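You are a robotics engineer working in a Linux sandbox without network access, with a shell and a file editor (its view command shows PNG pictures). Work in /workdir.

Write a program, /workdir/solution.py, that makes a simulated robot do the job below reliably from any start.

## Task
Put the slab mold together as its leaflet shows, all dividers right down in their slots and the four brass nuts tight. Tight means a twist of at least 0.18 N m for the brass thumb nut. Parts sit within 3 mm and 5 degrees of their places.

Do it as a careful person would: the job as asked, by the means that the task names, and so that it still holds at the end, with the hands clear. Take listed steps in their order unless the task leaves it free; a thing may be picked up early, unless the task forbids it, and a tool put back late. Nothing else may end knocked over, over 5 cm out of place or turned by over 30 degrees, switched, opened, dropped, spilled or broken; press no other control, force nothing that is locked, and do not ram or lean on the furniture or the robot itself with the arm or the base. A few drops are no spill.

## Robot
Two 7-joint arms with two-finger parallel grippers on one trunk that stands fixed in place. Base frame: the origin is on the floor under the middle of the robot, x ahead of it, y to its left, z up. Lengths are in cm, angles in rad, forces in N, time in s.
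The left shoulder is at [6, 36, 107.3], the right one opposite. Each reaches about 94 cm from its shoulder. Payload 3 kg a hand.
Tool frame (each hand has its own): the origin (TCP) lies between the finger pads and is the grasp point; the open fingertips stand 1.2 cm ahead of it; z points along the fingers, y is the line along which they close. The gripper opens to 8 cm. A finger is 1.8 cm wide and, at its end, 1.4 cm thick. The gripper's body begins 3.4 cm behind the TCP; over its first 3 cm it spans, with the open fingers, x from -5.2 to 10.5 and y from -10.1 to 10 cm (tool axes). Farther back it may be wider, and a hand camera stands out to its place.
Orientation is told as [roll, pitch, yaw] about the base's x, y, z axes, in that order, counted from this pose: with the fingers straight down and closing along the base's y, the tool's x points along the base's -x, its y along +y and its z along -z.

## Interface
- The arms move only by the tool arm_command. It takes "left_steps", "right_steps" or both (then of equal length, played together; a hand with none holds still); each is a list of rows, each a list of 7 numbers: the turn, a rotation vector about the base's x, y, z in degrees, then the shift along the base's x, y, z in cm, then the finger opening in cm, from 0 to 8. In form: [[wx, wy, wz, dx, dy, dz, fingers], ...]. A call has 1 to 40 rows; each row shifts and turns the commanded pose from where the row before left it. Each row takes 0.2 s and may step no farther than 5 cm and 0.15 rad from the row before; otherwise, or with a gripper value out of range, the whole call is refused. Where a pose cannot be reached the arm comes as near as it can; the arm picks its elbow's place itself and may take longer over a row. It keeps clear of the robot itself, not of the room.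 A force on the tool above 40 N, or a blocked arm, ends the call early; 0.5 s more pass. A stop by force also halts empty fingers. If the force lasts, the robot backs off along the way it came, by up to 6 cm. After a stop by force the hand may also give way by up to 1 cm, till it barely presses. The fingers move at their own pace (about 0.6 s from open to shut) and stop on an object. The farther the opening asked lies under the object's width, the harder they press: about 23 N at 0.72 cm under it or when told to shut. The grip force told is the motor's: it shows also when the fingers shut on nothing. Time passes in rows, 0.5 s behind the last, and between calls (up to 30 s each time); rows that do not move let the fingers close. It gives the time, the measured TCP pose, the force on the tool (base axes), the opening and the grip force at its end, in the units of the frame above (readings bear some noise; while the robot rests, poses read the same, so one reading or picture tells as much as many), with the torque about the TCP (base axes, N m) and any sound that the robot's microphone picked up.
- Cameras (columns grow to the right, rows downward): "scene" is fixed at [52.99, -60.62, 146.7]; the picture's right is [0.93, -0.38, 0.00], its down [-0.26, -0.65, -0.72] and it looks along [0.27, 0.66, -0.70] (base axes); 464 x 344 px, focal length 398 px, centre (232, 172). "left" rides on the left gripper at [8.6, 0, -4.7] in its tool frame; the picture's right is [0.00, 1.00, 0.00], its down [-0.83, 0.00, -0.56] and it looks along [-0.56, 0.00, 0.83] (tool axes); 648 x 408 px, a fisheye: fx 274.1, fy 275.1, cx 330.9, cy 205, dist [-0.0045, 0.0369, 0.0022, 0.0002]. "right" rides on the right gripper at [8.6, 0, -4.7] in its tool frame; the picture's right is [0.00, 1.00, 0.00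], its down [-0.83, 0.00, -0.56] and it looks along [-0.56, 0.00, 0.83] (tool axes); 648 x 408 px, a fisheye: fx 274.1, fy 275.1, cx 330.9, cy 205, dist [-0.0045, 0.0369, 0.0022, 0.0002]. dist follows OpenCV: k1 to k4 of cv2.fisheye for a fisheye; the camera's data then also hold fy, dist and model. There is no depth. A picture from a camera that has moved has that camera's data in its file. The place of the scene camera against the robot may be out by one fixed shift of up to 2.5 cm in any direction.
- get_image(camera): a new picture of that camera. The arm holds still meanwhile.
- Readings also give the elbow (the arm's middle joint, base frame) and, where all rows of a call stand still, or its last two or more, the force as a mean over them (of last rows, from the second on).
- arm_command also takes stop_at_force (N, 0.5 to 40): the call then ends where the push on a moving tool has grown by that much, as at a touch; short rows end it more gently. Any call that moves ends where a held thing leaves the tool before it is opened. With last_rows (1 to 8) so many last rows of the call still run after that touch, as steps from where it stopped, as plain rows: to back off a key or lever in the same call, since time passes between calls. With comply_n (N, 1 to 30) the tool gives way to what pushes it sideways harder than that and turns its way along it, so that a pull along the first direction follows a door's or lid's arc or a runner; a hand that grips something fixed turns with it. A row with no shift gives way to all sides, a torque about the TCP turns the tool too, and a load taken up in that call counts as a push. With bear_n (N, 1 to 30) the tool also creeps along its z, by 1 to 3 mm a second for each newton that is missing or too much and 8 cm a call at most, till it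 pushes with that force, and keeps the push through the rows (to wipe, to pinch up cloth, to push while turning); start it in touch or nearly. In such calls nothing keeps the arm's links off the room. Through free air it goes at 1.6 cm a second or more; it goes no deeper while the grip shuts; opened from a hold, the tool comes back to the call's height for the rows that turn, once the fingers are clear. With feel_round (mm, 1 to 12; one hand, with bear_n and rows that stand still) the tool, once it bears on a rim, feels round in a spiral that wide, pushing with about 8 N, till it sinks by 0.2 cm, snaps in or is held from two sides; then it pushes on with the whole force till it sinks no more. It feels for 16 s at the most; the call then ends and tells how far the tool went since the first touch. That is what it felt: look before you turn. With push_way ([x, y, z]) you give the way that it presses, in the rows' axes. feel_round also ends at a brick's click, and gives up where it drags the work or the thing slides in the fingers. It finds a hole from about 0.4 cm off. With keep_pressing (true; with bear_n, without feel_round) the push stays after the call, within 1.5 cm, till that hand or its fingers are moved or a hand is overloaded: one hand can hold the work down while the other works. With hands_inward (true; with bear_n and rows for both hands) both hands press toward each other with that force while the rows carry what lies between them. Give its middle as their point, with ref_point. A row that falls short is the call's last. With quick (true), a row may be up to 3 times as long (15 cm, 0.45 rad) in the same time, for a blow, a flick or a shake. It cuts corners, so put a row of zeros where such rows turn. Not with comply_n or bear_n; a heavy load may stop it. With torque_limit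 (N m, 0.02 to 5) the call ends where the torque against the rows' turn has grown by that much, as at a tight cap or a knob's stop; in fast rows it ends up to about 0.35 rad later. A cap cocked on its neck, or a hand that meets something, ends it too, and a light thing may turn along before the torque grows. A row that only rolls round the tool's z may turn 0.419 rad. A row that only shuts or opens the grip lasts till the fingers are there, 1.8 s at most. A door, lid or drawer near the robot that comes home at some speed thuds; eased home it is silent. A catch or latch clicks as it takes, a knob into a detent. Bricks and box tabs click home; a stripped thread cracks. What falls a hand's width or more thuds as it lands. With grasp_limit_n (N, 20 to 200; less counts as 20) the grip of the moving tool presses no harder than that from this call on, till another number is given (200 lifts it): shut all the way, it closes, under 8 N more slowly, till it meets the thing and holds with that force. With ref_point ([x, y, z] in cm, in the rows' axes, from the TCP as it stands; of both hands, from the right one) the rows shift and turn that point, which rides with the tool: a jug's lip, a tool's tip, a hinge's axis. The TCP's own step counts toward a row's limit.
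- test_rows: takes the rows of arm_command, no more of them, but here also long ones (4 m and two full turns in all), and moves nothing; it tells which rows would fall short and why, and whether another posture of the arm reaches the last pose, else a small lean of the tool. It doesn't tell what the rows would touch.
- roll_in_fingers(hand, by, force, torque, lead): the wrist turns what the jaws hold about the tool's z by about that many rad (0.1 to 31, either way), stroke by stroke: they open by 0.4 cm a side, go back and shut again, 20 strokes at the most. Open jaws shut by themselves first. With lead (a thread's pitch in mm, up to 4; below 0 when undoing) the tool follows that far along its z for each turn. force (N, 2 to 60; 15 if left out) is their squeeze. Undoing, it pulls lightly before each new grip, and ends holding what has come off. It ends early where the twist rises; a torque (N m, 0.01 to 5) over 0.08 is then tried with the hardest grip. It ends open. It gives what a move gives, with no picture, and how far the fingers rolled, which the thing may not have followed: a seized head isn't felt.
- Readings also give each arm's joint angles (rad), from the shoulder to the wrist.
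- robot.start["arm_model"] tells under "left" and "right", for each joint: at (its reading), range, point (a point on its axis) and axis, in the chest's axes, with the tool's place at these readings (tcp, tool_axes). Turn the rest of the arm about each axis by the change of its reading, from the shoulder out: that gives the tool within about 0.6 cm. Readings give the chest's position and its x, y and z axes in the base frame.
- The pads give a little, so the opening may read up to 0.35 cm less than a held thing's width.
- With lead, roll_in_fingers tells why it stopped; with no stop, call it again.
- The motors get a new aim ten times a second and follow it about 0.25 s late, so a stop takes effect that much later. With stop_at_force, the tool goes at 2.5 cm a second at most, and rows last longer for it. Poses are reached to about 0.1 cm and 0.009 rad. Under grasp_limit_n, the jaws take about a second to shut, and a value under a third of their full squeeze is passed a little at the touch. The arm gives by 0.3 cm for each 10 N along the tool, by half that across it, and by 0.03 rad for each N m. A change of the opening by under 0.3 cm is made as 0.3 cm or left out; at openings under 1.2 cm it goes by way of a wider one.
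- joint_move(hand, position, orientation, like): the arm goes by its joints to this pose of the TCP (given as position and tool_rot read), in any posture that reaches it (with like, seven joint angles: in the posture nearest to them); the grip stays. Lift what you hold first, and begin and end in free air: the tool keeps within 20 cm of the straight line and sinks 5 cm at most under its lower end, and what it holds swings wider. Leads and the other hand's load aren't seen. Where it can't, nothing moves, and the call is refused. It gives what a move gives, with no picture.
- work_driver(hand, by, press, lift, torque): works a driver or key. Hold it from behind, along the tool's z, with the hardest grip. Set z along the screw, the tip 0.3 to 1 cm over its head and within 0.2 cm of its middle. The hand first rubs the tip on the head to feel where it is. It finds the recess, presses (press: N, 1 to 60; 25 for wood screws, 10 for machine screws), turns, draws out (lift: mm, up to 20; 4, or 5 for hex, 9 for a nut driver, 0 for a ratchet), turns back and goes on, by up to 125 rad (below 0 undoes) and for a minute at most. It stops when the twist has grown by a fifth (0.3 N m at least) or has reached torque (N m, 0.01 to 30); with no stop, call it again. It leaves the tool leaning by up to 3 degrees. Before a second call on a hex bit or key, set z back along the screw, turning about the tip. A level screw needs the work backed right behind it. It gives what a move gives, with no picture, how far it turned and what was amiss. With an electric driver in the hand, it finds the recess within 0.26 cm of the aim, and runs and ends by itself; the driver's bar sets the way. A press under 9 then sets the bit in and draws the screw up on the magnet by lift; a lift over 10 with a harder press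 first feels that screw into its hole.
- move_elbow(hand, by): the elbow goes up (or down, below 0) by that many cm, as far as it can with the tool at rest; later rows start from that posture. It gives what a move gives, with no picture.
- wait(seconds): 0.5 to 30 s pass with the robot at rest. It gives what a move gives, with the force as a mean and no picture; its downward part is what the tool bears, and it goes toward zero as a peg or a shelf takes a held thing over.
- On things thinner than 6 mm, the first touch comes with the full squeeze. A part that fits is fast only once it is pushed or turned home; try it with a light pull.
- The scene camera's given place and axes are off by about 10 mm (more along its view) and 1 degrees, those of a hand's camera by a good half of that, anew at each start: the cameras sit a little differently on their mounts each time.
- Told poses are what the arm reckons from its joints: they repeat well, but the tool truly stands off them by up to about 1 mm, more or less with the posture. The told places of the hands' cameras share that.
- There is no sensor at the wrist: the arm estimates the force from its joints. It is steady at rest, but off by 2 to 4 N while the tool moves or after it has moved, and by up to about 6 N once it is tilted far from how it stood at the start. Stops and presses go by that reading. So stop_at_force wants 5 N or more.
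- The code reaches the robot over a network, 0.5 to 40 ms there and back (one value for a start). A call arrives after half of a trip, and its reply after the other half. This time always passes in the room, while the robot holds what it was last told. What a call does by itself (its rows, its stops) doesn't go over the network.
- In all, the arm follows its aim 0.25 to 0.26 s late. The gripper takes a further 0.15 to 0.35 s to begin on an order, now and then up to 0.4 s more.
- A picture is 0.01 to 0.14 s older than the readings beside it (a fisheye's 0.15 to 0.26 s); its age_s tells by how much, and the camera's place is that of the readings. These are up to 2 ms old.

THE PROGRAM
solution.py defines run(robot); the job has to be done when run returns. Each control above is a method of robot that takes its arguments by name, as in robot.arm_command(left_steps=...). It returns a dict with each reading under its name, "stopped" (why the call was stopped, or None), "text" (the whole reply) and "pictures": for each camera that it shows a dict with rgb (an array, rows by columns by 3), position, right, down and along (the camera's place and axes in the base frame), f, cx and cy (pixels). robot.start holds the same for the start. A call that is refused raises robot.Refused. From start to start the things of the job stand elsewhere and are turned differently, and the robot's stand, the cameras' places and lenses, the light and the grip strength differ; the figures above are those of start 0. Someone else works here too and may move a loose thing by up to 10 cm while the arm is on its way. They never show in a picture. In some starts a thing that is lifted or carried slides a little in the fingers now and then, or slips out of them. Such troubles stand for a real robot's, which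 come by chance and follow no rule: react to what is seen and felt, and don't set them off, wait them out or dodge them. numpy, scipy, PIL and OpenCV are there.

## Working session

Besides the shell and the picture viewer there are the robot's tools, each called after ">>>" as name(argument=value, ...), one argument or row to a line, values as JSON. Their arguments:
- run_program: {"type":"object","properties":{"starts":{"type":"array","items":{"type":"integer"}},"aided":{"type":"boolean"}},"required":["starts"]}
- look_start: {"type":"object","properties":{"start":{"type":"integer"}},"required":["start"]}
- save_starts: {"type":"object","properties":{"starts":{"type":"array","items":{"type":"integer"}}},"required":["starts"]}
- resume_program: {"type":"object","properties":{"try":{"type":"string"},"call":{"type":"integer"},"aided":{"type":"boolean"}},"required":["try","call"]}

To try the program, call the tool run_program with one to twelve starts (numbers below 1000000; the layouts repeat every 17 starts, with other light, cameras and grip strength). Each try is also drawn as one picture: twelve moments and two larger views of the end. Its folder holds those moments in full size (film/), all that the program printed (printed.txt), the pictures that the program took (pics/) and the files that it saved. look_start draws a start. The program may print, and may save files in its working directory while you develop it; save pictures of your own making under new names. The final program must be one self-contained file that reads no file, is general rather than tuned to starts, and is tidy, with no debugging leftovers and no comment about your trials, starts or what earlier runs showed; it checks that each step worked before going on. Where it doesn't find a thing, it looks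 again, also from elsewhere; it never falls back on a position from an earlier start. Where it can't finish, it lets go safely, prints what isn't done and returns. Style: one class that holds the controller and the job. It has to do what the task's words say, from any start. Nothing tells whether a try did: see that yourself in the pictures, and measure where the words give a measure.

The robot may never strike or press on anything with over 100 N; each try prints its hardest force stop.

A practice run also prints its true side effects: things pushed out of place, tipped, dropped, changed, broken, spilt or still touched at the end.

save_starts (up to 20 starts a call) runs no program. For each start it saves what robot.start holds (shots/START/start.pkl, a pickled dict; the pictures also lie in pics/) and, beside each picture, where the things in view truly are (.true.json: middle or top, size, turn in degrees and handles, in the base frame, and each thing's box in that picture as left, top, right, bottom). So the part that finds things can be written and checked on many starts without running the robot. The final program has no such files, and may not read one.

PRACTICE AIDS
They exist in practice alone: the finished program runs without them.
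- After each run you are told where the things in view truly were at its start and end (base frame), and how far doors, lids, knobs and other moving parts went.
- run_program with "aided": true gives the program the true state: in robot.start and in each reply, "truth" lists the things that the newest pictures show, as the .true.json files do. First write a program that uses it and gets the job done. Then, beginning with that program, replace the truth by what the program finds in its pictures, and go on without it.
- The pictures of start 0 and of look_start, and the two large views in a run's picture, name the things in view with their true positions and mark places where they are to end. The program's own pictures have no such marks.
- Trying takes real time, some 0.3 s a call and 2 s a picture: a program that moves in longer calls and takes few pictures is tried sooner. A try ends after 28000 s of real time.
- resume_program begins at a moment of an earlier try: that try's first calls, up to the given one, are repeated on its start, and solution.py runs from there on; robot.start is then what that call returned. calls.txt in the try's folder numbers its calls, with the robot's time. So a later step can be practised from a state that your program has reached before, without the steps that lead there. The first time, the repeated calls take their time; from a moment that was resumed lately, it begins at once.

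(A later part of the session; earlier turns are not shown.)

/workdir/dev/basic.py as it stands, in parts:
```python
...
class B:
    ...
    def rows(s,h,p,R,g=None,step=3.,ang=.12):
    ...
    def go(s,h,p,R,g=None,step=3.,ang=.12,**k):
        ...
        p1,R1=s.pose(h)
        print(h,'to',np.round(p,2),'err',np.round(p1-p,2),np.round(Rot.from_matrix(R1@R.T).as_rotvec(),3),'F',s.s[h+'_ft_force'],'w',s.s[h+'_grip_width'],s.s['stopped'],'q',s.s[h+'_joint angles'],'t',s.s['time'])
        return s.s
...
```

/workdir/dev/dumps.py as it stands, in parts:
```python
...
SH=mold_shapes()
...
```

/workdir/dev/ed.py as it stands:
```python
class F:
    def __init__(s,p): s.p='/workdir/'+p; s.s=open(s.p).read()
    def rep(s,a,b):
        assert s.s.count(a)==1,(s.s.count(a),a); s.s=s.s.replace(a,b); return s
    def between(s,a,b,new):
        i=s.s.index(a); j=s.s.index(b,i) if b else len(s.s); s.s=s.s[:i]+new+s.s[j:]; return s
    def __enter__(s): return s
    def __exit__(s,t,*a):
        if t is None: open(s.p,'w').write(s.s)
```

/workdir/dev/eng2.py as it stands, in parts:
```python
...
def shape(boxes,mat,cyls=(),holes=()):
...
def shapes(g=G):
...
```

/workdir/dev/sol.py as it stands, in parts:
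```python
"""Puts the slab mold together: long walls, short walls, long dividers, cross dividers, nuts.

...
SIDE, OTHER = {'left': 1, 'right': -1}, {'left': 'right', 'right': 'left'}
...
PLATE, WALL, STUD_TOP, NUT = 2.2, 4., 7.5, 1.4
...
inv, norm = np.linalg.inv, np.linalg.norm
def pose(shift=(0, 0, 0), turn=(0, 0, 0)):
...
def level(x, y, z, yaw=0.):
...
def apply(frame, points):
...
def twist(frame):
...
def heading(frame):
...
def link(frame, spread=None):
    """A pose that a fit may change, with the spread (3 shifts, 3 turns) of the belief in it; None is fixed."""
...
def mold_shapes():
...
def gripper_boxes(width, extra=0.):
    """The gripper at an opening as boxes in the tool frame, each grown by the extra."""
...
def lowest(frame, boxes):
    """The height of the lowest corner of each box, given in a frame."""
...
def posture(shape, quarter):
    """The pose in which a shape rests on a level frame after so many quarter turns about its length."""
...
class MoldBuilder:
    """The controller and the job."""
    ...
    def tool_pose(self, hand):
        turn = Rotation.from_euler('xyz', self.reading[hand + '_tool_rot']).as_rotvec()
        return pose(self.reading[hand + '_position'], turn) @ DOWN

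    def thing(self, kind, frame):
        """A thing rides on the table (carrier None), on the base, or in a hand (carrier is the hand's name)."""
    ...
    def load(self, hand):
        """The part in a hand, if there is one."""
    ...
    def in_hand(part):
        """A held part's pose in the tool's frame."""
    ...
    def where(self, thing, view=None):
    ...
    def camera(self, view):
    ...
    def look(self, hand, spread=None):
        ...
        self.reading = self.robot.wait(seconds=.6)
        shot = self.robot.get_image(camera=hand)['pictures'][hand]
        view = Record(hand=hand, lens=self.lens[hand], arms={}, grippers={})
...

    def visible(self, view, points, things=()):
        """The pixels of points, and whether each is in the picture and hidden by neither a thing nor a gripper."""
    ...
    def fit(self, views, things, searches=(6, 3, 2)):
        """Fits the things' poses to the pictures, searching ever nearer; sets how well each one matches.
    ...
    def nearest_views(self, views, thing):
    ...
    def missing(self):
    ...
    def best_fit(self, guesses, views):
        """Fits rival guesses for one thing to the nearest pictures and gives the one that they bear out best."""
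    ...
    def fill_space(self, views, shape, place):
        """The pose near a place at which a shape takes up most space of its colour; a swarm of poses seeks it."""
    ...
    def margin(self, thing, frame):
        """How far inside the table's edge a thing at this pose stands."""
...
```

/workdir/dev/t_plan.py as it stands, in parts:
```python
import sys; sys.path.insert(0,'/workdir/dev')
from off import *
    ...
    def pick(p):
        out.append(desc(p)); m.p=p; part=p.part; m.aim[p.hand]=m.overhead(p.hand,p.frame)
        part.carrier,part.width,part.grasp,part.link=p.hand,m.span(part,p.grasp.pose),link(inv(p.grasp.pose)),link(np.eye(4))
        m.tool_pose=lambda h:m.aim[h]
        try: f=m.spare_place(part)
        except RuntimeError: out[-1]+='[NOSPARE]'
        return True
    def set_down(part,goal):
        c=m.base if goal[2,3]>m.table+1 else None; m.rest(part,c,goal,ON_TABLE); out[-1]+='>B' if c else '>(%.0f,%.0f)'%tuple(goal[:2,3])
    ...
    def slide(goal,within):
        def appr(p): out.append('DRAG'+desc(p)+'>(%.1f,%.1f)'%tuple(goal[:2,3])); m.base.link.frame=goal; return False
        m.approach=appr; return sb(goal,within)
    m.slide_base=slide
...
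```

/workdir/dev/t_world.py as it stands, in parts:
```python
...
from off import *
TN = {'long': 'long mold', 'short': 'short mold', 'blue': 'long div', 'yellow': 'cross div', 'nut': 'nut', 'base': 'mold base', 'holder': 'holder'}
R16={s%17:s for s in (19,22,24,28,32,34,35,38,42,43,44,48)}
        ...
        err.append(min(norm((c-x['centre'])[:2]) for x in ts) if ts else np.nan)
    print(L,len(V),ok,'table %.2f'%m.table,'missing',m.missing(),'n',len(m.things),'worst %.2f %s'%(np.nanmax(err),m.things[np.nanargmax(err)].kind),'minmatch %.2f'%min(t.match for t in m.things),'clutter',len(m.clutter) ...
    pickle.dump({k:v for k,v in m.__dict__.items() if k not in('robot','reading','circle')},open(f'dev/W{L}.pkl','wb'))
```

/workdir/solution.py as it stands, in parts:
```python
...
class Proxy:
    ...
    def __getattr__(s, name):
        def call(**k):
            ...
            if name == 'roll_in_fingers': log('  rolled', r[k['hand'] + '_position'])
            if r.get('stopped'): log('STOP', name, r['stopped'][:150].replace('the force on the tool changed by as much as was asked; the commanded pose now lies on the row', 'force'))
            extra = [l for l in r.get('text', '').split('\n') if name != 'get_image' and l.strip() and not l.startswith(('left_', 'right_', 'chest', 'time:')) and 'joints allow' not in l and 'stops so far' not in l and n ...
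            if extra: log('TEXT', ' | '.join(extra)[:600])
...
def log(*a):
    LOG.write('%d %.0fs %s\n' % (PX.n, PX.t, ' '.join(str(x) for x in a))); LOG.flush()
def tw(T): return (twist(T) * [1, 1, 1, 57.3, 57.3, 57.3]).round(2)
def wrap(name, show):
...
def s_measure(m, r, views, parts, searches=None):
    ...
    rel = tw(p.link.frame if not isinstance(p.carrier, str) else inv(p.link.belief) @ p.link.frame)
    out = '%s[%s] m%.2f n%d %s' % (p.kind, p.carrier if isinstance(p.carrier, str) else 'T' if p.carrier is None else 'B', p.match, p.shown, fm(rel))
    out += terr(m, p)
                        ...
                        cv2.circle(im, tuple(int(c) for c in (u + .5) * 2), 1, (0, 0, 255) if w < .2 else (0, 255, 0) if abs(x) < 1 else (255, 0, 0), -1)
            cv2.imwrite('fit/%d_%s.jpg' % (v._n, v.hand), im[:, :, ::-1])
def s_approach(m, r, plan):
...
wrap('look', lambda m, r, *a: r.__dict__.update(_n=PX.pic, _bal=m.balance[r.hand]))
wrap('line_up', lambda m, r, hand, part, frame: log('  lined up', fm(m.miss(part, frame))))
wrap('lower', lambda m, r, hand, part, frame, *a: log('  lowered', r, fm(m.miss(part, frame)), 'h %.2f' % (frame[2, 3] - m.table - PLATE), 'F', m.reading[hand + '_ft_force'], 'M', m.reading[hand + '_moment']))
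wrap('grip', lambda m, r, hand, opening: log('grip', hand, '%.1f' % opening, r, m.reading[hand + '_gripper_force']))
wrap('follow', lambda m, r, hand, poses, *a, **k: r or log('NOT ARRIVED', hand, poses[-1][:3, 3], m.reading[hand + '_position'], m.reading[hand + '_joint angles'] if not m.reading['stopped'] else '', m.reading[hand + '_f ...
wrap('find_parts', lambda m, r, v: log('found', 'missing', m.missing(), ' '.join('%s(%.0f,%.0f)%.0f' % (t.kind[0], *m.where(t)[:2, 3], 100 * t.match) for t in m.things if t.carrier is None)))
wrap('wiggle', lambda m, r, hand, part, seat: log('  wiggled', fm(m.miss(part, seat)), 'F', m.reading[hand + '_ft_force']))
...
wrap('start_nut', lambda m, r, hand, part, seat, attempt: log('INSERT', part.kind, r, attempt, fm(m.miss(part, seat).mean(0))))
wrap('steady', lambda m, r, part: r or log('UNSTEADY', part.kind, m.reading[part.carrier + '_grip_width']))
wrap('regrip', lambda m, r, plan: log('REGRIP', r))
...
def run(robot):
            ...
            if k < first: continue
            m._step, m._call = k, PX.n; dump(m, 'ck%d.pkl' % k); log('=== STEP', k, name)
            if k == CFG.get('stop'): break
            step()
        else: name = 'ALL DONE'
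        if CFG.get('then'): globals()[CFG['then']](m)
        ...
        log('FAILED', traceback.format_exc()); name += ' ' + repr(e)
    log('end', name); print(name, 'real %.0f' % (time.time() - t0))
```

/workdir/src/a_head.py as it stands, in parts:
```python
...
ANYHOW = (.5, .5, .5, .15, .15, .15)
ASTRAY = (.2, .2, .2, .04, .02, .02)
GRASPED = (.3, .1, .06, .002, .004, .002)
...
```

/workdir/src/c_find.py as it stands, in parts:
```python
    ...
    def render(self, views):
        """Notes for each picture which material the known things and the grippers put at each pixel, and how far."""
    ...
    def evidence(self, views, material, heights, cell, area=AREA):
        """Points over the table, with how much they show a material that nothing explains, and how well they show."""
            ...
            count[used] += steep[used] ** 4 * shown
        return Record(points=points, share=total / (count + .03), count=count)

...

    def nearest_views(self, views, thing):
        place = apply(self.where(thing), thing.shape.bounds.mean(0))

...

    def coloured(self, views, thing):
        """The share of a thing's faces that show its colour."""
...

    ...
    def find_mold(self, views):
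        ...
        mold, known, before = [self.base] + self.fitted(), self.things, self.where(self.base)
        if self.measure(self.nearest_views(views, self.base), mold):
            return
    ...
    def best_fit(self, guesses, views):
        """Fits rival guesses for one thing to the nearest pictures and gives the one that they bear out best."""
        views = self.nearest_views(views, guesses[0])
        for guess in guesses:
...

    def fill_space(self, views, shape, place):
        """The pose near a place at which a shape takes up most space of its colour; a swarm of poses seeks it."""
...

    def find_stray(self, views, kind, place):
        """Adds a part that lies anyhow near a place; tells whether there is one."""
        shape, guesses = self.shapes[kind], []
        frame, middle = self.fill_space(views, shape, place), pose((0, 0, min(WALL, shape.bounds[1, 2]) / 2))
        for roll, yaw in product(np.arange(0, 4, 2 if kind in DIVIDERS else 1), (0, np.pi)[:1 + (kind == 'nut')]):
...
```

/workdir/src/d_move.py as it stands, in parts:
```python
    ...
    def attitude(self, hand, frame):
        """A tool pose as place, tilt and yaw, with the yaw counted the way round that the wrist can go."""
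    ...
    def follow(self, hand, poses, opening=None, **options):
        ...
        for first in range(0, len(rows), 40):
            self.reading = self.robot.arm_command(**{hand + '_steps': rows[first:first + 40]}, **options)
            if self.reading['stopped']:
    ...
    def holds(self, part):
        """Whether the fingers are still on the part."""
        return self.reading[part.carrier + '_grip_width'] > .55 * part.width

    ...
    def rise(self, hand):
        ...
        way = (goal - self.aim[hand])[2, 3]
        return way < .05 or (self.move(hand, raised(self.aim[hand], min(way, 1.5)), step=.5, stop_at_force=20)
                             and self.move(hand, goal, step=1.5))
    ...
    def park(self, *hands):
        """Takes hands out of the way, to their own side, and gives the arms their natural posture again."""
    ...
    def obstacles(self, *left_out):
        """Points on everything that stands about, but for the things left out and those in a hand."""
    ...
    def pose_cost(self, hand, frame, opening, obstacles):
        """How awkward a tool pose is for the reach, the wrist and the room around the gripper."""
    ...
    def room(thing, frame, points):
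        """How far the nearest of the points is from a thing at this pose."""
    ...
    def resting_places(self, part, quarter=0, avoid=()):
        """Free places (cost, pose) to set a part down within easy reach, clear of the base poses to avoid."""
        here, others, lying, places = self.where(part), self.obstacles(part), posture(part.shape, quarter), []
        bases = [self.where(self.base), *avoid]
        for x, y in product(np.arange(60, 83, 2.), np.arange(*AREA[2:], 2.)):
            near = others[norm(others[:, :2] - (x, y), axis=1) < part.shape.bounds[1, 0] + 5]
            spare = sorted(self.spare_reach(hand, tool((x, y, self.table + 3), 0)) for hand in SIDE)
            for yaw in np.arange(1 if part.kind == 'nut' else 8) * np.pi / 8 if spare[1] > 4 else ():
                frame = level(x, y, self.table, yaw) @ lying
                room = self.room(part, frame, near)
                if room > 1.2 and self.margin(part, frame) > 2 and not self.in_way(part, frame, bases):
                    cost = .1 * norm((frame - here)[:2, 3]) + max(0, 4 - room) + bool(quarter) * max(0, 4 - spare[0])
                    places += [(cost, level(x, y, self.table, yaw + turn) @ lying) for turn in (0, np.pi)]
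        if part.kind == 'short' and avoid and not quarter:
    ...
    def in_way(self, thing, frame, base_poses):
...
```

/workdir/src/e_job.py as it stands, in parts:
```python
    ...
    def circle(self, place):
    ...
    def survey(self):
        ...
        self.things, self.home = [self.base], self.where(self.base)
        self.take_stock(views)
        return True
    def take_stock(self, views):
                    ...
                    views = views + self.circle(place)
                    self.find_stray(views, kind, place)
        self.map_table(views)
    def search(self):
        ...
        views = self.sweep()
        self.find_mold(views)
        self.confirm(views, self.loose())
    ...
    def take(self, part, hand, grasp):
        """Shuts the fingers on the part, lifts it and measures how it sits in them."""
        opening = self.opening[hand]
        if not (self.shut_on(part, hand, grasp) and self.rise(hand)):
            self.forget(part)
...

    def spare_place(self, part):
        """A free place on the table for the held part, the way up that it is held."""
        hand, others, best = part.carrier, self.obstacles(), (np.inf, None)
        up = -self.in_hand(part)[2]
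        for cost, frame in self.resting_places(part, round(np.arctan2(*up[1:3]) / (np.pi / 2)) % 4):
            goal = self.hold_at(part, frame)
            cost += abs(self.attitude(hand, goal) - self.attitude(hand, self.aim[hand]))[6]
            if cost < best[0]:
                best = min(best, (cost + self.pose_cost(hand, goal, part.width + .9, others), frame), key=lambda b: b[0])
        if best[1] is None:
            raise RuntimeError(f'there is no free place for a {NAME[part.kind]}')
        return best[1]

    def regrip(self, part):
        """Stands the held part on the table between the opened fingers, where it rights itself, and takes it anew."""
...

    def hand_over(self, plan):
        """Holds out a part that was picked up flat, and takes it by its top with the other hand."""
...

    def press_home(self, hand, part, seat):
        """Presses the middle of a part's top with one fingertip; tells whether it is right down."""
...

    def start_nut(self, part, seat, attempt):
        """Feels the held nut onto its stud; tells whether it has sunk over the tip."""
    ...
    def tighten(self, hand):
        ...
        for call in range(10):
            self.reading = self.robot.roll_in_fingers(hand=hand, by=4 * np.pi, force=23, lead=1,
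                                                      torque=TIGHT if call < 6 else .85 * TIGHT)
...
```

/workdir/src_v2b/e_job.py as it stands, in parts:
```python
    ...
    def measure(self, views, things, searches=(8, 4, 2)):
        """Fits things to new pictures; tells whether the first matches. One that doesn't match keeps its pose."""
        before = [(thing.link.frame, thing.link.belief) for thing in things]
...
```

```bash
cd /workdir && python - <<'E'
import sys; sys.path.insert(0,'/workdir/dev')
from ed import F
with F('src/d_move.py') as f:
    f.rep("if spare[1] > 4 else ():","if spare[1] > 1.5 else ():")
    f.rep('''                room = self.room(part, frame, near)
                if room > 1.2 and self.margin(part, frame) > 2 and not self.in_way(part, frame, bases):
                    cost = .1 * norm((frame - here)[:2, 3]) + max(0, 4 - room) + bool(quarter) * max(0, 4 - spare[0])
''','''                room = min(self.room(part, frame, near), self.margin(part, frame))
                if room > .8 and not self.in_way(part, frame, avoid):
                    cost = .1 * norm((frame - here)[:2, 3]) + max(0, 4 - room) + max(0, 5 - spare[not quarter])
''')
    f.rep("        bases = [self.where(self.base), *avoid]\n","")
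with F('src/e_job.py') as f:
    f.between("    def spare_place(","    def regrip(",'''    def spare_place(self, part):
        """A free place on the table for the held part, the way up that it is held; else where it came from."""
        hand, others, up = part.carrier, self.obstacles(), -self.in_hand(part)[2]
        quarter = round(np.arctan2(up[1], up[2]) / (np.pi / 2)) % 4
        least, best = np.inf, level(*part.origin[:2, 3], self.table, heading(part.origin)) @ posture(part.shape, quarter)
        for cost, frame in self.resting_places(part, quarter):
            goal = self.hold_at(part, frame)
            cost += abs(self.attitude(hand, goal) - self.attitude(hand, self.aim[hand]))[6]
            if cost < least and (cost := cost + self.pose_cost(hand, goal, part.width + .9, others)) < least:
                least, best = cost, frame
        return best

''')
    f.rep("        opening = self.opening[hand]\n        if not (self.shut_on","        opening, part.origin = self.opening[hand], self.where(part)\n        if not (self.shut_on")
with F('dev/t_plan.py') as f:
    f.rep("        part.carrier,part.width","        part.origin=m.where(part); part.carrier,part.width")
    f.rep('''        try: f=m.spare_place(part)
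        except RuntimeError: out[-1]+='[NOSPARE]'
''','''        if norm((m.spare_place(part)-part.origin)[:2,3])<1e-6: out[-1]+='[NOSPARE]'
''')
E
cat > dev/tail.py <<'E'


# ---- development tail (never part of the final program)
import pickle, time, traceback, os
CFG = #CFG#
np.set_printoptions(precision=2, suppress=True, linewidth=200)
LOG = open('log.txt', 'w')
START = int(os.getcwd().split('start')[-1]) if 'start' in os.getcwd() else 0
RNG = np.random.default_rng(START + 1000 * CFG.get('seed', 0))
class Proxy:
    def __init__(s, r): s.r, s.start, s.n, s.t, s.pic = r, r.start, 0, 0, 0; s.Refused = r.Refused; s.truth = []; s.seen = []; s.drop = None
    def __getattr__(s, name):
        def call(**k):
            if name == 'arm_command' and s.drop and s.drop[0] + '_steps' in k and len(k) == 1 + ('stop_at_force' in k and k['stop_at_force'] == 20):
                hand, left, width = s.drop; rows = [list(r) for r in k[hand + '_steps']]
                if left >= len(rows) or not np.any(np.array(rows)[:, :6]): s.drop[1] = max(0, left - len(rows))
                else:
                    s.drop = None; rows = (rows + [[0] * 7] * 3)[:min(left + 3, 40)]
                    for r in rows[left:]: r[6] = max(1.3, width + .8)
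                    call(**{hand + '_steps': rows}); r = dict(call(**{hand + '_steps': [[0] * 7] * 6})); r['stopped'] = 'dev drop'
                    log('DEVDROP at', r[hand + '_position']); return r
            s.n += 1
            try: r = getattr(s.r, name)(**k)
            except s.Refused as e: log('REFUSED', name, e); raise
            s.t = r.get('time', s.t)
            if name == 'get_image':
                s.pic = s.n; t = r.get('truth') or []; s.truth = t if isinstance(t, list) else sum(t.values(), [])
                s.seen = [o for o in s.seen if not any(o['name'] == t['name'] and norm(np.subtract(o['centre'], t['centre'])) < .25 for t in s.truth)] + s.truth
            if name == 'roll_in_fingers': log('  rolled', r[k['hand'] + '_position'])
            if r.get('stopped') and 'as much as was asked' not in r['stopped']: log('STOP', name, r['stopped'][:170])
            extra = [l for l in r.get('text', '').split('\n') if name != 'get_image' and l.strip() and not l.startswith(('left_', 'right_', 'chest', 'time:')) and 'joints allow' not in l and 'stops so far' not in l and not l.startswith('truth') and not (r.get('stopped') and r['stopped'] in l)]
            if extra: log('TEXT', ' | '.join(extra)[:400])
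            return r
        return call
PX = None
def log(*a):
    LOG.write('%d %.0fs %s\n' % (PX.n, PX.t, ' '.join(str(x) for x in a))); LOG.flush()
def print(*a): log('PRINT', *a)
def tw(T): return (twist(T) * [1, 1, 1, 57.3, 57.3, 57.3]).round(2)
def wrap(name, show=None, before=None):
    f = getattr(MoldBuilder, name)
    def g(self, *a, **k):
        if before: before(self, *a, **k)
        r = f(self, *a, **k)
        try: show and show(self, r, *a, **k)
        except Exception as e: log('logfail', name, repr(e))
        return r
    setattr(MoldBuilder, name, g)
def s_fit(m, ms, views, things, searches=None): m._ms = ms
def fm(a): return '[' + ' '.join('%.2f' % x for x in np.ravel(a)) + ']'
TN = {'long': 'long mold', 'short': 'short mold', 'blue': 'long div', 'yellow': 'cross div', 'nut': 'nut', 'base': 'mold base', 'holder': 'holder'}
def tilt(m, p): return np.degrees(np.arccos(np.clip(m.where(p)[2, 2], -1, 1)))
def terr(m, p, truth=None):
    c = apply(m.where(p), p.shape.bounds.mean(0)); ts = [t for t in truth or PX.truth if TN[p.kind] in t['name']]
    if not ts: return ''
    t = min(ts, key=lambda t: norm(c - t['centre']))
    return ' E%s y%.1f t%s/%.0f' % (fm(c - t['centre']), t['yaw'] if p.kind == 'nut' else (np.degrees(heading(m.where(p))) - t['yaw'] + 90) % 180 - 90, t['tilt'], tilt(m, p))
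def draw(m, views):
    if not CFG.get('draw', 1): return
    os.makedirs('fit', exist_ok=True)
    for v in views:
        im = cv2.resize(np.uint8(v.image.clip(0, 255)), None, fx=2, fy=2, interpolation=cv2.INTER_CUBIC)
        for e in m._ms:
            if e.view is v:
                for u, x, w in zip(e.found - e.across * e.miss[:, None], e.miss, e.weight):
                    cv2.circle(im, tuple(int(c) for c in (u + .5) * 2), 1, (0, 0, 255) if w < .2 else (0, 255, 0) if abs(x) < 1 else (255, 0, 0), -1)
        cv2.imwrite('fit/%d_%s.jpg' % (v._n, v.hand), im[:, :, ::-1])
def s_measure(m, r, views, parts, *a, **k):
    p = parts[0]
    rel = tw(p.link.frame if not isinstance(p.carrier, str) else inv(p.link.belief) @ p.link.frame)
    out = '%s[%s] m%.2f n%d %s' % (p.kind, p.carrier if isinstance(p.carrier, str) else 'T' if p.carrier is None else 'B', p.match, p.shown, fm(rel))
    log('  measure', r, out + terr(m, p), *['%s%.0f/%d!' % (t.kind[0], 100 * t.match, t.shown) for t in parts[1:] if not t.matches and t.shown > 15])
    draw(m, views)
def desc(p):
    g = p.grasp
    return '%s %s cost %.1f open %.1f' % (p.part.kind, p.hand, p.cost, p.opening) + ''.join(' %s%.0f' % (n, v) for n, v in (('off', g.pose[0, 3]), ('lean', g.lean * 57.3), ('skew', g.turn[2] * 57.3), ('slant', g.turn[0] * 57.3), ('roll', p.frame[2, 1] * 57.3), ('q', g.quarter)) if abs(v) > .6) + ' HANDOVER' * (p.handover is not None) + ' at ' + fm(p.frame[:3, 3])
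def dump_views(m, views, rest, name):
    os.makedirs('dump', exist_ok=True)
    d = {k: v for k, v in m.__dict__.items() if k not in ('robot', '_ms', 'reading', 'shapes')}
    d['reading'] = {k: v for k, v in m.reading.items() if k != 'pictures'}; d['_truth'] = PX.truth; d['_seen'] = PX.seen
    vs = [Record(**{**v.__dict__, 'image': cv2.imencode('.png', np.uint8((v.image / v._bal).round()))[1], 'classes': None, 'known': None, 'depth': None}) for v in views]
    class Pk(pickle.Pickler):
        def persistent_id(s, o): return next((k for k, sh in m.shapes.items() if o is sh), None)
    with open('dump/%04d%s.pkl' % (PX.n, name), 'wb') as fh: Pk(fh).dump((d, vs, *rest))
def s_search(m, r):
    out = []
    for kind in TN:
        ts = [t for t in PX.seen if TN[kind] in t['name']]; ps = [p for p in m.things if p.kind == kind]
        cs = [apply(m.where(p), p.shape.bounds.mean(0)) for p in ps]
        out += ['UNSEEN %s %s t%s' % (kind, fm(t['centre']), t['tilt']) for t in ts if not any(norm(c - t['centre']) < .5 for c in cs)]
        out += ['GHOST %s %s' % (kind, fm(c)) for c in cs if ts and not any(norm(c - t['centre']) < .5 for t in ts)]
    log('SEARCH done; missing', m.missing(), *out)
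def s_stray(m, r, views, kind, place):
    p = m.things[-1]
    log('STRAY', r, kind, fm(place[:2]), *(['m%.2f c%.2f' % (p.match, p.colour), 'B' if p.carrier else 'T', fm(apply(m.where(p), p.shape.bounds.mean(0))), terr(m, p, PX.seen)] if r else []))
    if r: m.fit(m.nearest_views(views, p)[:2], [Record(**{**p.__dict__, 'link': link(p.link.frame, (1e-3,) * 6)})], (.04,)) if 0 else draw(m, views[-5:])
def s_shut(m, r, part, hand, grasp):
    if r and CFG.get('drops') and PX.drops < CFG.get('maxdrops', 5) and not getattr(part, '_dropped', 0) and part.kind in CFG.get('kinds', 'long,short,blue,yellow,nut') and RNG.random() < CFG['drops'] / 100:
        PX.drop = [hand, int(RNG.integers(2, 32)), part.width]; PX.drops += 1
def b_search(m): PX.seen = []; PX.drop = None
wrap('fit', s_fit); wrap('measure', s_measure, lambda m, views, things, *a, **k: CFG.get('dump') and dump_views(m, views, (things, (a, k)), ''))
wrap('approach', lambda m, r, plan: r or log('REPLAN'), lambda m, plan: log('approach', desc(plan)))
wrap('look', lambda m, r, *a: r.__dict__.update(_n=PX.pic, _bal=m.balance[r.hand]))
wrap('line_up', lambda m, r, part, frame: log('  lined up', r, fm(m.miss(part, frame))))
wrap('lower', lambda m, r, part, frame: log('  lowered', r, fm(m.miss(part, frame)), 'h %.2f' % (frame[2, 3] - m.table - PLATE), 'F', m.reading[part.carrier + '_ft_force']))
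wrap('grip', lambda m, r, hand, opening: log('grip', hand, '%.1f' % opening, r, m.reading[hand + '_gripper_force'], 'z %.2f' % (m.reading[hand + '_position'][2] - m.table)))
wrap('follow', lambda m, r, hand, poses, *a, **k: r or (k.get('stop_at_force', 20) != 20 and m.reading['stopped']) or log('NOT ARRIVED', hand, fm(poses[-1][:3, 3]), fm(tw(inv(poses[-1]) @ m.tool_pose(hand))), m.reading[hand + '_joint angles'], m.reading[hand + '_ft_force']))
wrap('take_stock', lambda m, r, v: log('found', 'missing', m.missing(), 'table %.2f' % m.table, ' '.join('%s(%.0f,%.0f)%.0f' % (t.kind[0], *m.where(t)[:2, 3], 100 * t.match) for t in m.things if t.slot is None)))
wrap('wiggle', lambda m, r, part, seat, size: log('  wiggled', size, fm(m.miss(part, seat)), 'F', m.reading[part.carrier + '_ft_force']))
wrap('insert', lambda m, r, part, seat, attempt: log('INSERT', part.kind, r, attempt, fm(m.miss(part, seat))))
wrap('start_nut', lambda m, r, part, seat, attempt: log('INSERT', part.kind, r, attempt, fm(m.miss(part, seat).mean(0))))
wrap('press_home', lambda m, r, hand, part, seat: log('PRESS', part.kind, r, '%.2f' % (lowest(m.tool_pose(hand), gripper_boxes(m.opening[hand])).min() - seat[2, 3] - part.shape.bounds[1, 2]), 'F', m.reading[hand + '_ft_force']))
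wrap('steady', lambda m, r, part: r or log('UNSTEADY', part.kind, m.reading[part.carrier + '_grip_width']))
wrap('regrip', None, lambda m, part: log('REGRIP')); wrap('hand_over', lambda m, r, plan: log('HANDED OVER'), lambda m, plan: log('HANDOVER'))
wrap('set_down', None, lambda m, part, frame: log('set down', part.kind, fm(frame[:3, 3])))
wrap('shut_on', s_shut); wrap('put_in', lambda m, r, *a: setattr(PX, 'drop', None)); wrap('let_go', lambda m, r, *a: setattr(PX, 'drop', None))
wrap('line_up', None, lambda m, *a: setattr(PX, 'drop', None))
wrap('search', s_search, b_search)
wrap('find_stray', s_stray, lambda m, views, kind, place: dump_views(m, views, (kind, place), 's'))
wrap('find_mold', None, lambda m, views: dump_views(m, views, (None, None), 'a'))
#EXTRA#
def dump(m, name):
    d = {k: v for k, v in m.__dict__.items() if k not in ('robot', 'reading', 'view', '_ms')}
    pickle.dump(d, open(name, 'wb'))
def run(robot):
    import builtins
    global PX
    PX = Proxy(robot); PX.drops = 0; t0 = time.time(); first = 0; name = 'survey'
    try:
        if CFG.get('resume'):
            m = MoldBuilder.__new__(MoldBuilder); m.__dict__.update(pickle.load(open(CFG['resume'], 'rb')))
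            m.robot, m.reading, first, PX.n = PX, robot.start, m._step, m._call
            m.shapes = mold_shapes()
            for t in m.things: t.shape = m.shapes[t.kind]
        else:
            m = MoldBuilder(PX); assert any(m.survey() for _ in range(3))
        for k, (name, step) in enumerate(m.steps()):
            if k < first: continue
            m._step, m._call = k, PX.n; dump(m, 'ck%d.pkl' % k); log('=== STEP', k, name)
            if k == CFG.get('stop') or time.time() - t0 > CFG.get('real', 1e9): break
            m.persist(step)
        else: name = 'ALL DONE'; m.park(*SIDE)
        if CFG.get('then'): globals()[CFG['then']](m)
    except Exception as e:
        log('FAILED', traceback.format_exc()[-700:]); name += ' ' + repr(e)
    log('end', name); builtins.print(name, 'real %.0f' % (time.time() - t0))
E
export OMP_NUM_THREADS=1; python dev/t_plan.py 12 10; python dev/build.py stop=8 drops=60 maxdrops=3 real=1500
```

```text
12 lL2 sL-1>B sL4_o-3_l-15>B DRAGlL1>(66.0,6.7) lL1 sL2 sR2 bR1 bR1 yR1 yR2 yR2 yR1 nL2 nL2 nL2 nL6_l40>(80,34) nL2[NOSPARE] DRAGlL1>(80.0,6.7) 41s
10 lL2_l5 sL-1>B sL4_o-1_l-15>B DRAGlL1>(66.5,6.9) lL15_o-8_l20_r-11>(82,32) lL2[NOSPARE] sL2 sL2 bR1 bR1 yR2 yR2 yR2 yR1 nL2 nL2 nL2 nL2 DRAGlL1>(80.0,6.9) 45s
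```

```bash
cd /workdir && python dev/build.py stop=2 drops=100 maxdrops=2 real=900
```

```text
(no output)
```

>>> run_program(
  starts=[0,3,8],
  aided=true,
)

```text
start 0: the program ran to its end; ended at 672 s after 415 calls; force stops 0; side effects: none; picture: runs/017_start0/film.png
truly, at the start (base frame, cm): long mold wall middle [83.0, 24.2, 76.0], turned 3.0 degrees; short mold wall middle [63.7, -2.0, 76.0], turned 125.0 degrees; long divider middle [71.7, -11.4, 77.5], turned -3.0 degrees; long mold wall middle [81.7, 28.8, 76.0], turned -2.0 degrees; short mold wall middle [63.9, 18.7, 76.0], turned -67.0 degrees; long divider middle [71.5, -14.7, 77.5], turned -3.0 degrees; cross divider middle [71.3, -18.0, 77.5], turned -3.0 degrees; cross divider middle [71.1, -21.3, 77.5], turned -3.0 degrees; cross divider middle [70.9, -24.5, 77.5], turned -3.0 degrees; cross divider middle [70.7, -27.8, 77.5], turned -3.0 degrees; brass thumb nut middle [72.1, 40.1, 74.7], turned 162.0 degrees; brass thumb nut middle [65.7, 29.4, 74.7], turned 2.0 degrees; brass thumb nut middle [77.1, 35.8, 74.7], turned -150.0 degrees; brass thumb nut middle [85.8, 33.9, 74.7], turned 105.0 degrees; divider holder middle [71.2, -19.6, 74.9], turned -93.0 degrees; purple soap wedge middle [65.1, 45.8, 76.2], turned -179.0 degrees
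truly, at the end (base frame, cm): long mold wall middle [82.5, 23.2, 74.9], turned 5.0 degrees; short mold wall middle [63.7, -2.0, 76.0], turned 125.0 degrees; long divider middle [71.7, -11.4, 77.5], turned -3.0 degrees; long mold wall middle [73.7, 9.8, 77.1], turned 14.0 degrees; short mold wall middle [63.8, 18.7, 76.0], turned -67.0 degrees; long divider middle [71.5, -14.7, 77.5], turned -3.0 degrees; cross divider middle [71.3, -18.0, 77.5], turned -3.0 degrees; cross divider middle [71.1, -21.3, 77.5], turned -3.0 degrees; cross divider middle [70.9, -24.5, 77.5], turned -3.0 degrees; cross divider middle [70.7, -27.8, 77.5], turned -3.0 degrees; brass thumb nut middle [72.1, 40.1, 74.7], turned 162.0 degrees; brass thumb nut middle [65.7, 29.4, 74.7], turned 2.0 degrees; brass thumb nut middle [77.1, 35.8, 74.7], turned -150.0 degrees; brass thumb nut middle [85.8, 33.9, 74.7], turned 105.0 degrees; slab mold base middle [80.0, 6.8, 77.7], turned -90.0 degrees; divider holder middle [71.2, -19.6, 74.9], turned -93.0 degrees
long wall 1 ValueError('need at least one array to concatenate') real 570

start 3: the program ran to its end; ended at 513 s after 353 calls; force stops 0; side effects: none; picture: runs/017_start3/film.png
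truly, at the start (base frame, cm): long mold wall middle [70.4, 23.8, 76.0], turned -180.0 degrees; short mold wall middle [66.5, 0.9, 76.0], turned -86.0 degrees; long divider middle [80.1, -11.2, 77.5], turned 9.0 degrees; long mold wall middle [75.6, 30.4, 76.0], turned 8.0 degrees; short mold wall middle [67.6, -14.7, 76.0], turned -93.0 degrees; long divider middle [80.6, -14.5, 77.5], turned 9.0 degrees; cross divider middle [81.1, -17.7, 77.5], turned 9.0 degrees; cross divider middle [81.6, -21.0, 77.5], turned 9.0 degrees; cross divider middle [82.1, -24.3, 77.5], turned 9.0 degrees; cross divider middle [82.6, -27.5, 77.5], turned 9.0 degrees; brass thumb nut middle [59.5, 33.9, 74.7], turned 15.0 degrees; brass thumb nut middle [73.4, 38.4, 74.7], turned 10.0 degrees; brass thumb nut middle [84.0, 41.1, 74.7], turned -169.0 degrees; brass thumb nut middle [92.4, 26.0, 74.7], turned 174.0 degrees; purple soap wedge middle [65.1, 45.8, 76.2], turned -179.0 degrees; divider holder middle [81.3, -19.4, 74.9], turned -81.0 degrees
truly, at the end (base frame, cm): long mold wall middle [59.4, 6.8, 78.2], turned 90.0 degrees; short mold wall middle [64.4, 6.7, 78.2], turned -90.0 degrees; long divider middle [80.1, -11.2, 77.5], turned 9.0 degrees; long mold wall middle [75.3, 30.5, 76.0], turned 7.0 degrees; short mold wall middle [67.6, -14.7, 76.0], turned -93.0 degrees; long divider middle [80.6, -14.5, 77.5], turned 9.0 degrees; cross divider middle [81.1, -17.7, 77.5], turned 9.0 degrees; cross divider middle [81.6, -21.0, 77.5], turned 9.0 degrees; cross divider middle [82.1, -24.3, 77.5], turned 9.0 degrees; cross divider middle [82.6, -27.5, 77.5], turned 9.0 degrees; brass thumb nut middle [59.5, 33.9, 74.7], turned 15.0 degrees; brass thumb nut middle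 [73.4, 38.4, 74.7], turned 10.0 degrees; brass thumb nut middle [84.0, 41.1, 74.7], turned -169.0 degrees; brass thumb nut middle [92.4, 26.0, 74.7], turned 174.0 degrees; slab mold base middle [66.3, 6.8, 77.7], turned -90.0 degrees; divider holder middle [81.3, -19.4, 74.9], turned -81.0 degrees
long wall 2 real 424

start 8: the program ran to its end; ended at 651 s after 404 calls; force stops 0; side effects: none; picture: runs/017_start8/film.png
truly, at the start (base frame, cm): long mold wall middle [87.5, 25.7, 76.0], turned 1.0 degrees; short mold wall middle [67.3, -6.0, 76.0], turned 103.0 degrees; long divider middle [82.3, -9.3, 77.5], turned -1.0 degrees; long mold wall middle [81.1, 30.8, 76.0], turned 2.0 degrees; short mold wall middle [64.5, 14.4, 76.0], turned -135.0 degrees; long divider middle [82.3, -12.6, 77.5], turned -1.0 degrees; cross divider middle [82.2, -15.9, 77.5], turned -1.0 degrees; cross divider middle [82.2, -19.2, 77.5], turned -1.0 degrees; cross divider middle [82.1, -22.5, 77.5], turned -1.0 degrees; cross divider middle [82.1, -25.8, 77.5], turned -1.0 degrees; brass thumb nut middle [66.5, 39.0, 74.7], turned -163.0 degrees; brass thumb nut middle [63.0, 23.2, 74.7], turned 125.0 degrees; brass thumb nut middle [76.7, 39.5, 74.7], turned -11.0 degrees; brass thumb nut middle [90.9, 42.8, 74.7], turned -115.0 degrees; purple soap wedge middle [65.1, 45.8, 76.2], turned -179.0 degrees; divider holder middle [82.2, -17.5, 74.9], turned -91.0 degrees
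truly, at the end (base frame, cm): long mold wall middle [73.1, 6.8, 78.2], turned 90.0 degrees; short mold wall middle [64.7, -6.6, 74.6], turned 103.0 degrees; long divider middle [82.3, -9.3, 77.5], turned -1.0 degrees; long mold wall middle [69.8, 3.4, 76.0], turned 90.0 degrees; short mold wall middle [78.0, 6.8, 78.2], turned -90.0 degrees; long divider middle [82.3, -12.6, 77.5], turned -1.0 degrees; cross divider middle [82.2, -15.9, 77.5], turned -1.0 degrees; cross divider middle [82.2, -19.2, 77.5], turned -1.0 degrees; cross divider middle [82.1, -22.5, 77.5], turned -1.0 degrees; cross divider middle [82.1, -25.8, 77.5], turned -1.0 degrees; brass thumb nut middle [66.5, 39.0, 74.7], turned -163.0 degrees; brass thumb nut middle [63.0, 23.2, 74.7], turned 125.0 degrees; brass thumb nut middle [90.9, 42.8, 74.7], turned -115.0 degrees; divider holder middle [82.2, -17.5, 74.9], turned -91.0 degrees; purple soap wedge middle [65.1, 45.8, 76.2], turned -179.0 degrees; purple soap wedge middle [64.7, 53.3, 76.2], turned 3.0 degrees
drawing the base near ValueError('need at least one array to concatenate') real 564
```

```bash
cd /workdir && for s in 0 8; do echo == $s; grep -v "measure True\|NOT ARR.*xx" runs/017_start$s/log.txt | cut -c1-230 | tail -n +2; done
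```

```text
== 0
101 117s === STEP 0 long wall 1
101 117s approach long left cost 1.8 open 2.7 at [81.64 28.88 77.47]
115 171s grip left 0.0 1.78 22.8 z 3.77
122 180s DEVDROP at [71.41, 13.91, 89.52]
122 180s PRINT Trying again: a long wall slipped out of the fingers
123 182s grip left 2.7 2.7 0.0 z 15.63
205 296s STRAY False long [70.10 8.90]
231 342s STRAY False long [103.70 -18.40]
256 390s STRAY False long [103.70 -10.70]
282 437s STRAY False long [75.00 54.40]
282 437s found missing ['long'] table 73.89 b(80,7)88 l(83,24)95 s(64,19)92 s(64,-2)96 b(71,-15)89 b(72,-11)87 y(71,-21)89 y(71,-18)88 y(71,-25)92 y(71,-28)97 n(77,36)82 n(72,40)75 n(86,34)75 n(66,29)61 h(71,-20)60
282 437s SEARCH done; missing ['long'] UNSEEN long [73.70 9.80 77.10] t90
282 437s approach long left cost 2.6 open 2.7 off-2 at [81.10 24.13 77.50]
295 481s grip left 0.0 1.78 22.4 z 3.61
297 484s TEXT heard: thud
298 486s DEVDROP at [81.09, 24.2, 89.39]
298 486s PRINT Trying again: a long wall slipped out of the fingers
299 489s grip left 2.7 2.7 0.0 z 15.50
384 605s STRAY True long [70.10 8.90] m0.77 c1.00 B [73.63 9.78 77.10]  E[-0.07 -0.02 -0.00] y0.3 t90/90
409 649s STRAY True long [79.90 22.20] m0.86 c1.00 T [82.36 23.25 74.90]  E[-0.14 0.05 -0.00] y0.5 t90/90
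409 649s found missing [] table 73.89 b(80,7)85 s(64,19)96 s(64,-2)95 b(71,-15)87 b(72,-11)84 y(71,-21)90 y(71,-18)88 y(71,-25)90 y(71,-28)90 n(77,36)68 n(72,40)83 n(86,34)71 n(66,29)78 h(71,-20)62 l(73,12)77 l(83,21)86
409 649s SEARCH done; missing []
409 649s approach long left cost 13.1 open 4.9 off-6 lean-10 q1 HANDOVER at [68.21 8.40 77.67]
415 672s FAILED elf, *a, **k)
  File "solution.py", line 1120, in approach
    self.check(self.measure([self.look(hand)], things, reach=1), f'a {NAME[part.kind]} is not where it was')
               ~~~~~~~~~~~~^^^^^^^^^^^^^^^^^^^^^^^^^^^^^^^^^^^^
  File "solution.py", line 1526, in g
    r = f(self, *a, **k)
  File "solution.py", line 554, in measure
    self.fit(views, things, searches)
    ~~~~~~~~^^^^^^^^^^^^^^^^^^^^^^^^^
  File "solution.py", line 1526, in g
    r = f(self, *a, **k)
  File "solution.py", line 520, in fit
    stiffness = np.concatenate([item.spread for item in free]) ** -2.
                ~~~~~~~~~~~~~~^^^^^^^^^^^^^^^^^^^^^^^^^^^^^^^^
ValueError: need at least one array to concatenate

415 672s end long wall 1 ValueError('need at least one array to concatenate')
== 8
101 121s === STEP 0 long wall 1
101 121s approach long left cost 1.7 open 2.7 at [81.13 30.97 77.52]
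115 175s grip left 0.0 1.77 27.2 z 3.64
117 178s TEXT heard: thud
118 181s DEVDROP at [81.14, 30.84, 89.42]
118 181s PRINT Trying again: a long wall slipped out of the fingers
119 183s grip left 2.7 2.69 0.1 z 15.53
176 253s found missing [] table 73.90 b(80,7)84 l(88,26)95 s(64,15)92 s(67,-6)71 b(82,-13)83 b(82,-9)83 y(82,-16)83 y(82,-19)81 y(82,-26)86 y(82,-22)93 n(91,43)78 n(77,40)81 n(67,39)78 n(63,23)79 h(82,-17)61 l(81,31)90
176 253s SEARCH done; missing []
176 253s approach long left cost 2.7 open 2.7 off-2 at [79.46 30.67 77.52]
189 285s grip left 0.0 1.77 26.6 z 3.61
197 298s DEVDROP at [73.27, -5.2, 89.38]
197 298s PRINT Trying again: a long wall slipped out of the fingers
198 300s grip left 2.7 2.69 0.1 z 15.48
284 430s STRAY True long [67.30 -4.40] m0.93 c1.00 T [69.73 3.53 75.98]  E[-0.07 0.13 -0.02] y-0.2 t131/49
309 477s STRAY True short [65.20 -5.80] m0.95 c1.00 T [64.62 -6.49 74.58]  E[-0.08 0.11 -0.02] y-0.4 t90/90
309 477s found missing [] table 73.90 b(80,7)72 l(88,26)95 s(64,15)94 b(82,-13)89 b(82,-9)77 y(82,-16)84 y(82,-19)87 y(82,-26)94 y(82,-22)86 n(91,43)75 n(77,40)82 n(67,39)81 n(63,23)71 h(82,-18)72 l(68,4)93 s(67,-6)95
309 477s SEARCH done; missing []
309 477s approach long left cost 6.1 open 2.7 off-4 lean5 at [83.85 25.79 77.48]
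323 516s grip left 0.0 1.77 27.2 z 3.64
362 558s   lined up True [0.01 -0.00 0.02 0.01 0.06 -0.02]
363 564s   lowered True [-0.03 -0.05 0.30 -0.03 -0.01 0.25] h -0.16 F [0.0, 0.6, 2.7]
363 564s INSERT long True 0 [-0.03 -0.05 0.10 -0.03 -0.01 0.05]
364 566s grip left 2.9 2.96 0.0 z 5.72
368 575s PRESS long True 0.19 F [1.2, -1.0, 0.4]
372 579s === STEP 1 drawing the base near
372 579s approach short left cost -1.1 open 2.1 at [64.49 14.58 77.48]
385 611s grip left 0.0 1.16 26.9 z 3.58
389 615s set down short [78.12 6.92 76.15]
395 628s grip left 2.3 2.35 0.2 z 5.80
395 628s approach short right cost 9.3 open 4.5 off-5 lean-5 q3 at [65.81 -11.79 75.36]
404 651s FAILED elf, *a, **k)
  File "solution.py", line 1120, in approach
    self.check(self.measure([self.look(hand)], things, reach=1), f'a {NAME[part.kind]} is not where it was')
               ~~~~~~~~~~~~^^^^^^^^^^^^^^^^^^^^^^^^^^^^^^^^^^^^
  File "solution.py", line 1526, in g
    r = f(self, *a, **k)
  File "solution.py", line 554, in measure
    self.fit(views, things, searches)
    ~~~~~~~~^^^^^^^^^^^^^^^^^^^^^^^^^
  File "solution.py", line 1526, in g
    r = f(self, *a, **k)
  File "solution.py", line 520, in fit
    stiffness = np.concatenate([item.spread for item in free]) ** -2.
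                ~~~~~~~~~~~~~~^^^^^^^^^^^^^^^^^^^^^^^^^^^^^^^^
ValueError: need at least one array to concatenate

404 651s end drawing the base near ValueError('need at least one array to concatenate')
```

```bash
cd /workdir && python - <<'E'
import sys; sys.path.insert(0,'/workdir/dev')
from ed import F
with F('src/a_head.py') as f:
    f.rep("ASTRAY = (.2, .2, .2, .04, .02, .02)","ASTRAY = (.3, .3, .3, .04, .02, .02)")
E
cat > dev/t_stray.py <<'E'
import sys; sys.path.insert(0,'/workdir/dev')
from dumps import *
def terr2(m,p):
    c=apply(m.where(p),p.shape.bounds.mean(0)); ts=[t for t in m._seen if TN[p.kind] in t['name']]
    t=min(ts,key=lambda t:norm(c-t['centre'])); return c-t['centre'],t['tilt'],np.degrees(np.arccos(m.where(p)[2,2]))
if __name__=='__main__':
  for f in sys.argv[1:]:
    m,vs,kind,place=load(f,True)
    for seed in range(4):
        m.sweeps=seed; t0=time.time()
        fr=m.fill_space(vs,SH[kind],place); p=m.thing(kind,fr); p.link.spread=ANYHOW; e0=terr2(m,p); t1=time.time()
        m.best_fit([p],vs)
        print(f,kind,seed,'swarm',*e0,'%.1fs'%(t1-t0),'fit',*terr2(m,p),'m%.2f c%.2f'%(p.match,p.colour))
E
export OMP_NUM_THREADS=1; ls runs/017_start0/dump; python dev/t_stray.py runs/017_start0/dump/0205s.pkl
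```

```text
0180a.pkl
0205s.pkl
0231s.pkl
0256s.pkl
0282s.pkl
0359a.pkl
0384s.pkl
0409s.pkl
runs/017_start0/dump/0205s.pkl long 0 swarm [ 0.44 -0.17  0.63] 90 163.6919068761086 7.5s fit [ 0.17 -0.47  0.98] 90 149.42011486454925 m0.09 c0.98
runs/017_start0/dump/0205s.pkl long 1 swarm [-0.17 -0.08  0.21] 90 15.754915815339173 7.7s fit [-0.12  0.09  0.24] 90 39.629386843285104 m0.03 c0.99
runs/017_start0/dump/0205s.pkl long 2 swarm [-0.48 -0.23  0.11] 90 31.411823527599704 7.4s fit [-0.08 -0.01  0.05] 90 71.34409621048418 m0.06 c1.00
runs/017_start0/dump/0205s.pkl long 3 swarm [-0.51 -0.45 -0.12] 90 171.41305302071555 7.0s fit [-0.24 -0.83  0.36] 90 161.6900035169883 m0.08 c0.98
```

```bash
cd /workdir && python - <<'E'
import sys; sys.path.insert(0,'/workdir/dev')
from ed import F
with F('src/c_find.py') as f:
    f.rep("        return Record(points=points, share=total / (count + .03), count=count)","        return Record(points=points, share=total / (count + .03), count=count, vote=(2 * total - count) / (count + 1e-6))")
    f.between("    def nearest_views(","    def coloured(",'''    def nearest_views(self, views, frame, count=6):
        def cost(view):
            return norm((self.camera(view) - frame)[:3, 3]) + 100 * (not self.visible(view, frame[None, :3, 3])[1][0])
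        return sorted(views, key=cost)[:count]

''')
    f.s=f.s.replace("self.nearest_views(views, self.base)","self.nearest_views(views, self.where(self.base))").replace("self.nearest_views(views, guesses[0])","self.nearest_views(views, self.where(guesses[0]))")
    f.between("    def fill_space(","    def find_stray(",'''    def outline_pose(self, views, shape, place):
        """The pose near a place at which a shape covers most of its colour and least else; a swarm seeks it."""
        views, size, middle = self.nearest_views(views, pose(place), 9), np.ptp(shape.bounds, axis=0), shape.bounds.mean(0)
        self.render(views)
        area, cell = np.add.outer(place[:2], (.65 * size[0] + 3) * np.array([-1, 1])).ravel(), .15 + size[0] / 150
        seen = [self.evidence([view], shape.material, np.arange(-.1, 13, cell), cell, area) for view in views]
        grid, votes = seen[0].points, np.stack([np.float32(one.vote) for one in seen], -1)
        votes[:, :, 0] = votes[:, :, -1] = votes[:, [0, -1]] = votes[[0, -1]] = -1
        sights = np.array([self.camera(view)[:3, 3] - place for view in views])
        sights /= norm(sights, axis=1, keepdims=True)
        random, odds = np.random.default_rng(self.sweeps), np.exp(1.5 * votes.sum(-1).ravel())
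        points = random.choice(shape.skin, 150) - middle
        centres = random.choice(grid.reshape(-1, 3), 3000, p=odds / odds.sum())
        turns = Rotation.from_quat(random.normal(size=(len(centres), 4)))
        for scale in np.geomspace(1, .04, 40):
            spots = points @ turns.as_matrix().transpose(0, 2, 1) + centres[:, None] - grid[0, 0, 0]
            cells = (spots / cell).round().astype(int).clip(0, np.array(grid.shape[:3]) - 1)
            score = (votes[tuple(cells.T)].mean(0) * (abs(sights @ turns.as_matrix()) @ (1 / size))).sum(1)
            best = np.argsort(-score)[:len(centres) // 4].repeat(4)
            noise = scale * random.normal(size=(len(best), 6)) * (np.arange(len(best)) % 4 > 0)[:, None]
            centres = centres[best] + .8 * noise[:, :3]
            turns = turns[best] * Rotation.from_rotvec(noise[:, 3:] * (.7, 3 / size[0], 3 / size[0]))
        return pose(centres[0], turns[0].as_rotvec()) @ pose(-middle)

''')
    f.rep("self.fill_space(","self.outline_pose(")
with F('dev/t_stray.py') as f: f.rep("fill_space","outline_pose")
with F('dev/tail.py') as f: f.between("    if r: m.fit(","def s_shut","    if r: draw(m, views[-5:])\n")
E
export OMP_NUM_THREADS=1; python dev/t_stray.py runs/017_start0/dump/0{205,409}s.pkl &  python dev/t_stray.py runs/017_start8/dump/*s.pkl; wait
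```

```text
runs/017_start8/dump/0284s.pkl long 0 swarm [-0.1  -1.6  -0.22] 131 58.9684113180227 4.2s fit [-0.08 -1.71 -0.04] 131 49.77670616421729 m0.10 c0.94
runs/017_start8/dump/0284s.pkl long 1 swarm [-0.06 -1.5  -0.26] 131 67.12255888120129 4.1s fit [ 0.01 -1.53 -0.19] 131 60.14228104620408 m0.19 c0.95
runs/017_start8/dump/0284s.pkl long 2 swarm [ 0.06 -1.82 -0.22] 131 121.22625632328659 4.0s fit [-0.07 -1.73 -0.02] 131 130.34871448109732 m0.10 c0.94
runs/017_start8/dump/0284s.pkl long 3 swarm [ 0.06 -0.62 -0.17] 131 58.047366391454915 4.1s fit [-0.07  0.13 -0.02] 131 49.49087267590321 m0.93 c1.00
runs/017_start8/dump/0309s.pkl short 0 swarm [0.08 0.27 0.05] 90 87.10470446214255 3.9s fit [-0.05  0.09  0.02] 90 90.58326349047059 m0.96 c1.00
runs/017_start8/dump/0309s.pkl short 1 swarm [-0.14  0.16  0.07] 90 90.49307341270195 3.9s fit [-0.04  0.08  0.04] 90 90.89759243371883 m0.93 c1.00
runs/017_start8/dump/0309s.pkl short 2 swarm [0.06 0.43 0.04] 90 87.72294721500185 3.9s fit [-0.04  0.07  0.06] 90 90.92933811015246 m0.94 c1.00
runs/017_start8/dump/0309s.pkl short 3 swarm [-0.03  0.2  -0.  ] 90 91.91244352188063 3.9s fit [-0.08  0.12 -0.02] 90 90.60470536540943 m0.95 c1.00
runs/017_start0/dump/0205s.pkl long 0 swarm [-0.12 -0.15  0.15] 90 92.12967786710568 4.4s fit [-0.08 -0.03 -0.  ] 90 90.51975482952811 m0.83 c1.00
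runs/017_start0/dump/0205s.pkl long 1 swarm [0.05 0.   0.19] 90 85.27208399561096 4.3s fit [-0.07 -0.03 -0.  ] 90 90.57518206717468 m0.84 c1.00
runs/017_start0/dump/0205s.pkl long 2 swarm [ 0.31 -0.05  0.15] 90 84.78631441480023 4.2s fit [-0.07 -0.03 -0.  ] 90 90.57852639117071 m0.84 c1.00
runs/017_start0/dump/0205s.pkl long 3 swarm [-0.21 -0.25 -0.  ] 90 89.79659545341147 4.2s fit [-0.07 -0.02 -0.01] 90 89.70502838350045 m0.88 c1.00
runs/017_start0/dump/0409s.pkl long 0 swarm [-0.18 -0.06  0.32] 90 96.43780485129452 4.1s fit [-0.14  0.05 -0.01] 90 89.79477955673644 m0.87 c1.00
runs/017_start0/dump/0409s.pkl long 1 swarm [-0.03  0.04  0.16] 90 86.2268133710612 4.1s fit [-0.14  0.05 -0.  ] 90 90.22209848856494 m0.87 c1.00
runs/017_start0/dump/0409s.pkl long 2 swarm [-0.01  0.12  0.43] 90 76.74712897025613 4.1s fit [-0.14  0.05  0.  ] 90 90.22203432741344 m0.87 c1.00
runs/017_start0/dump/0409s.pkl long 3 swarm [-0.02  0.08  0.32] 90 99.38699624387048 4.1s fit [-0.14  0.05  0.01] 90 89.79452492416931 m0.87 c1.00
```

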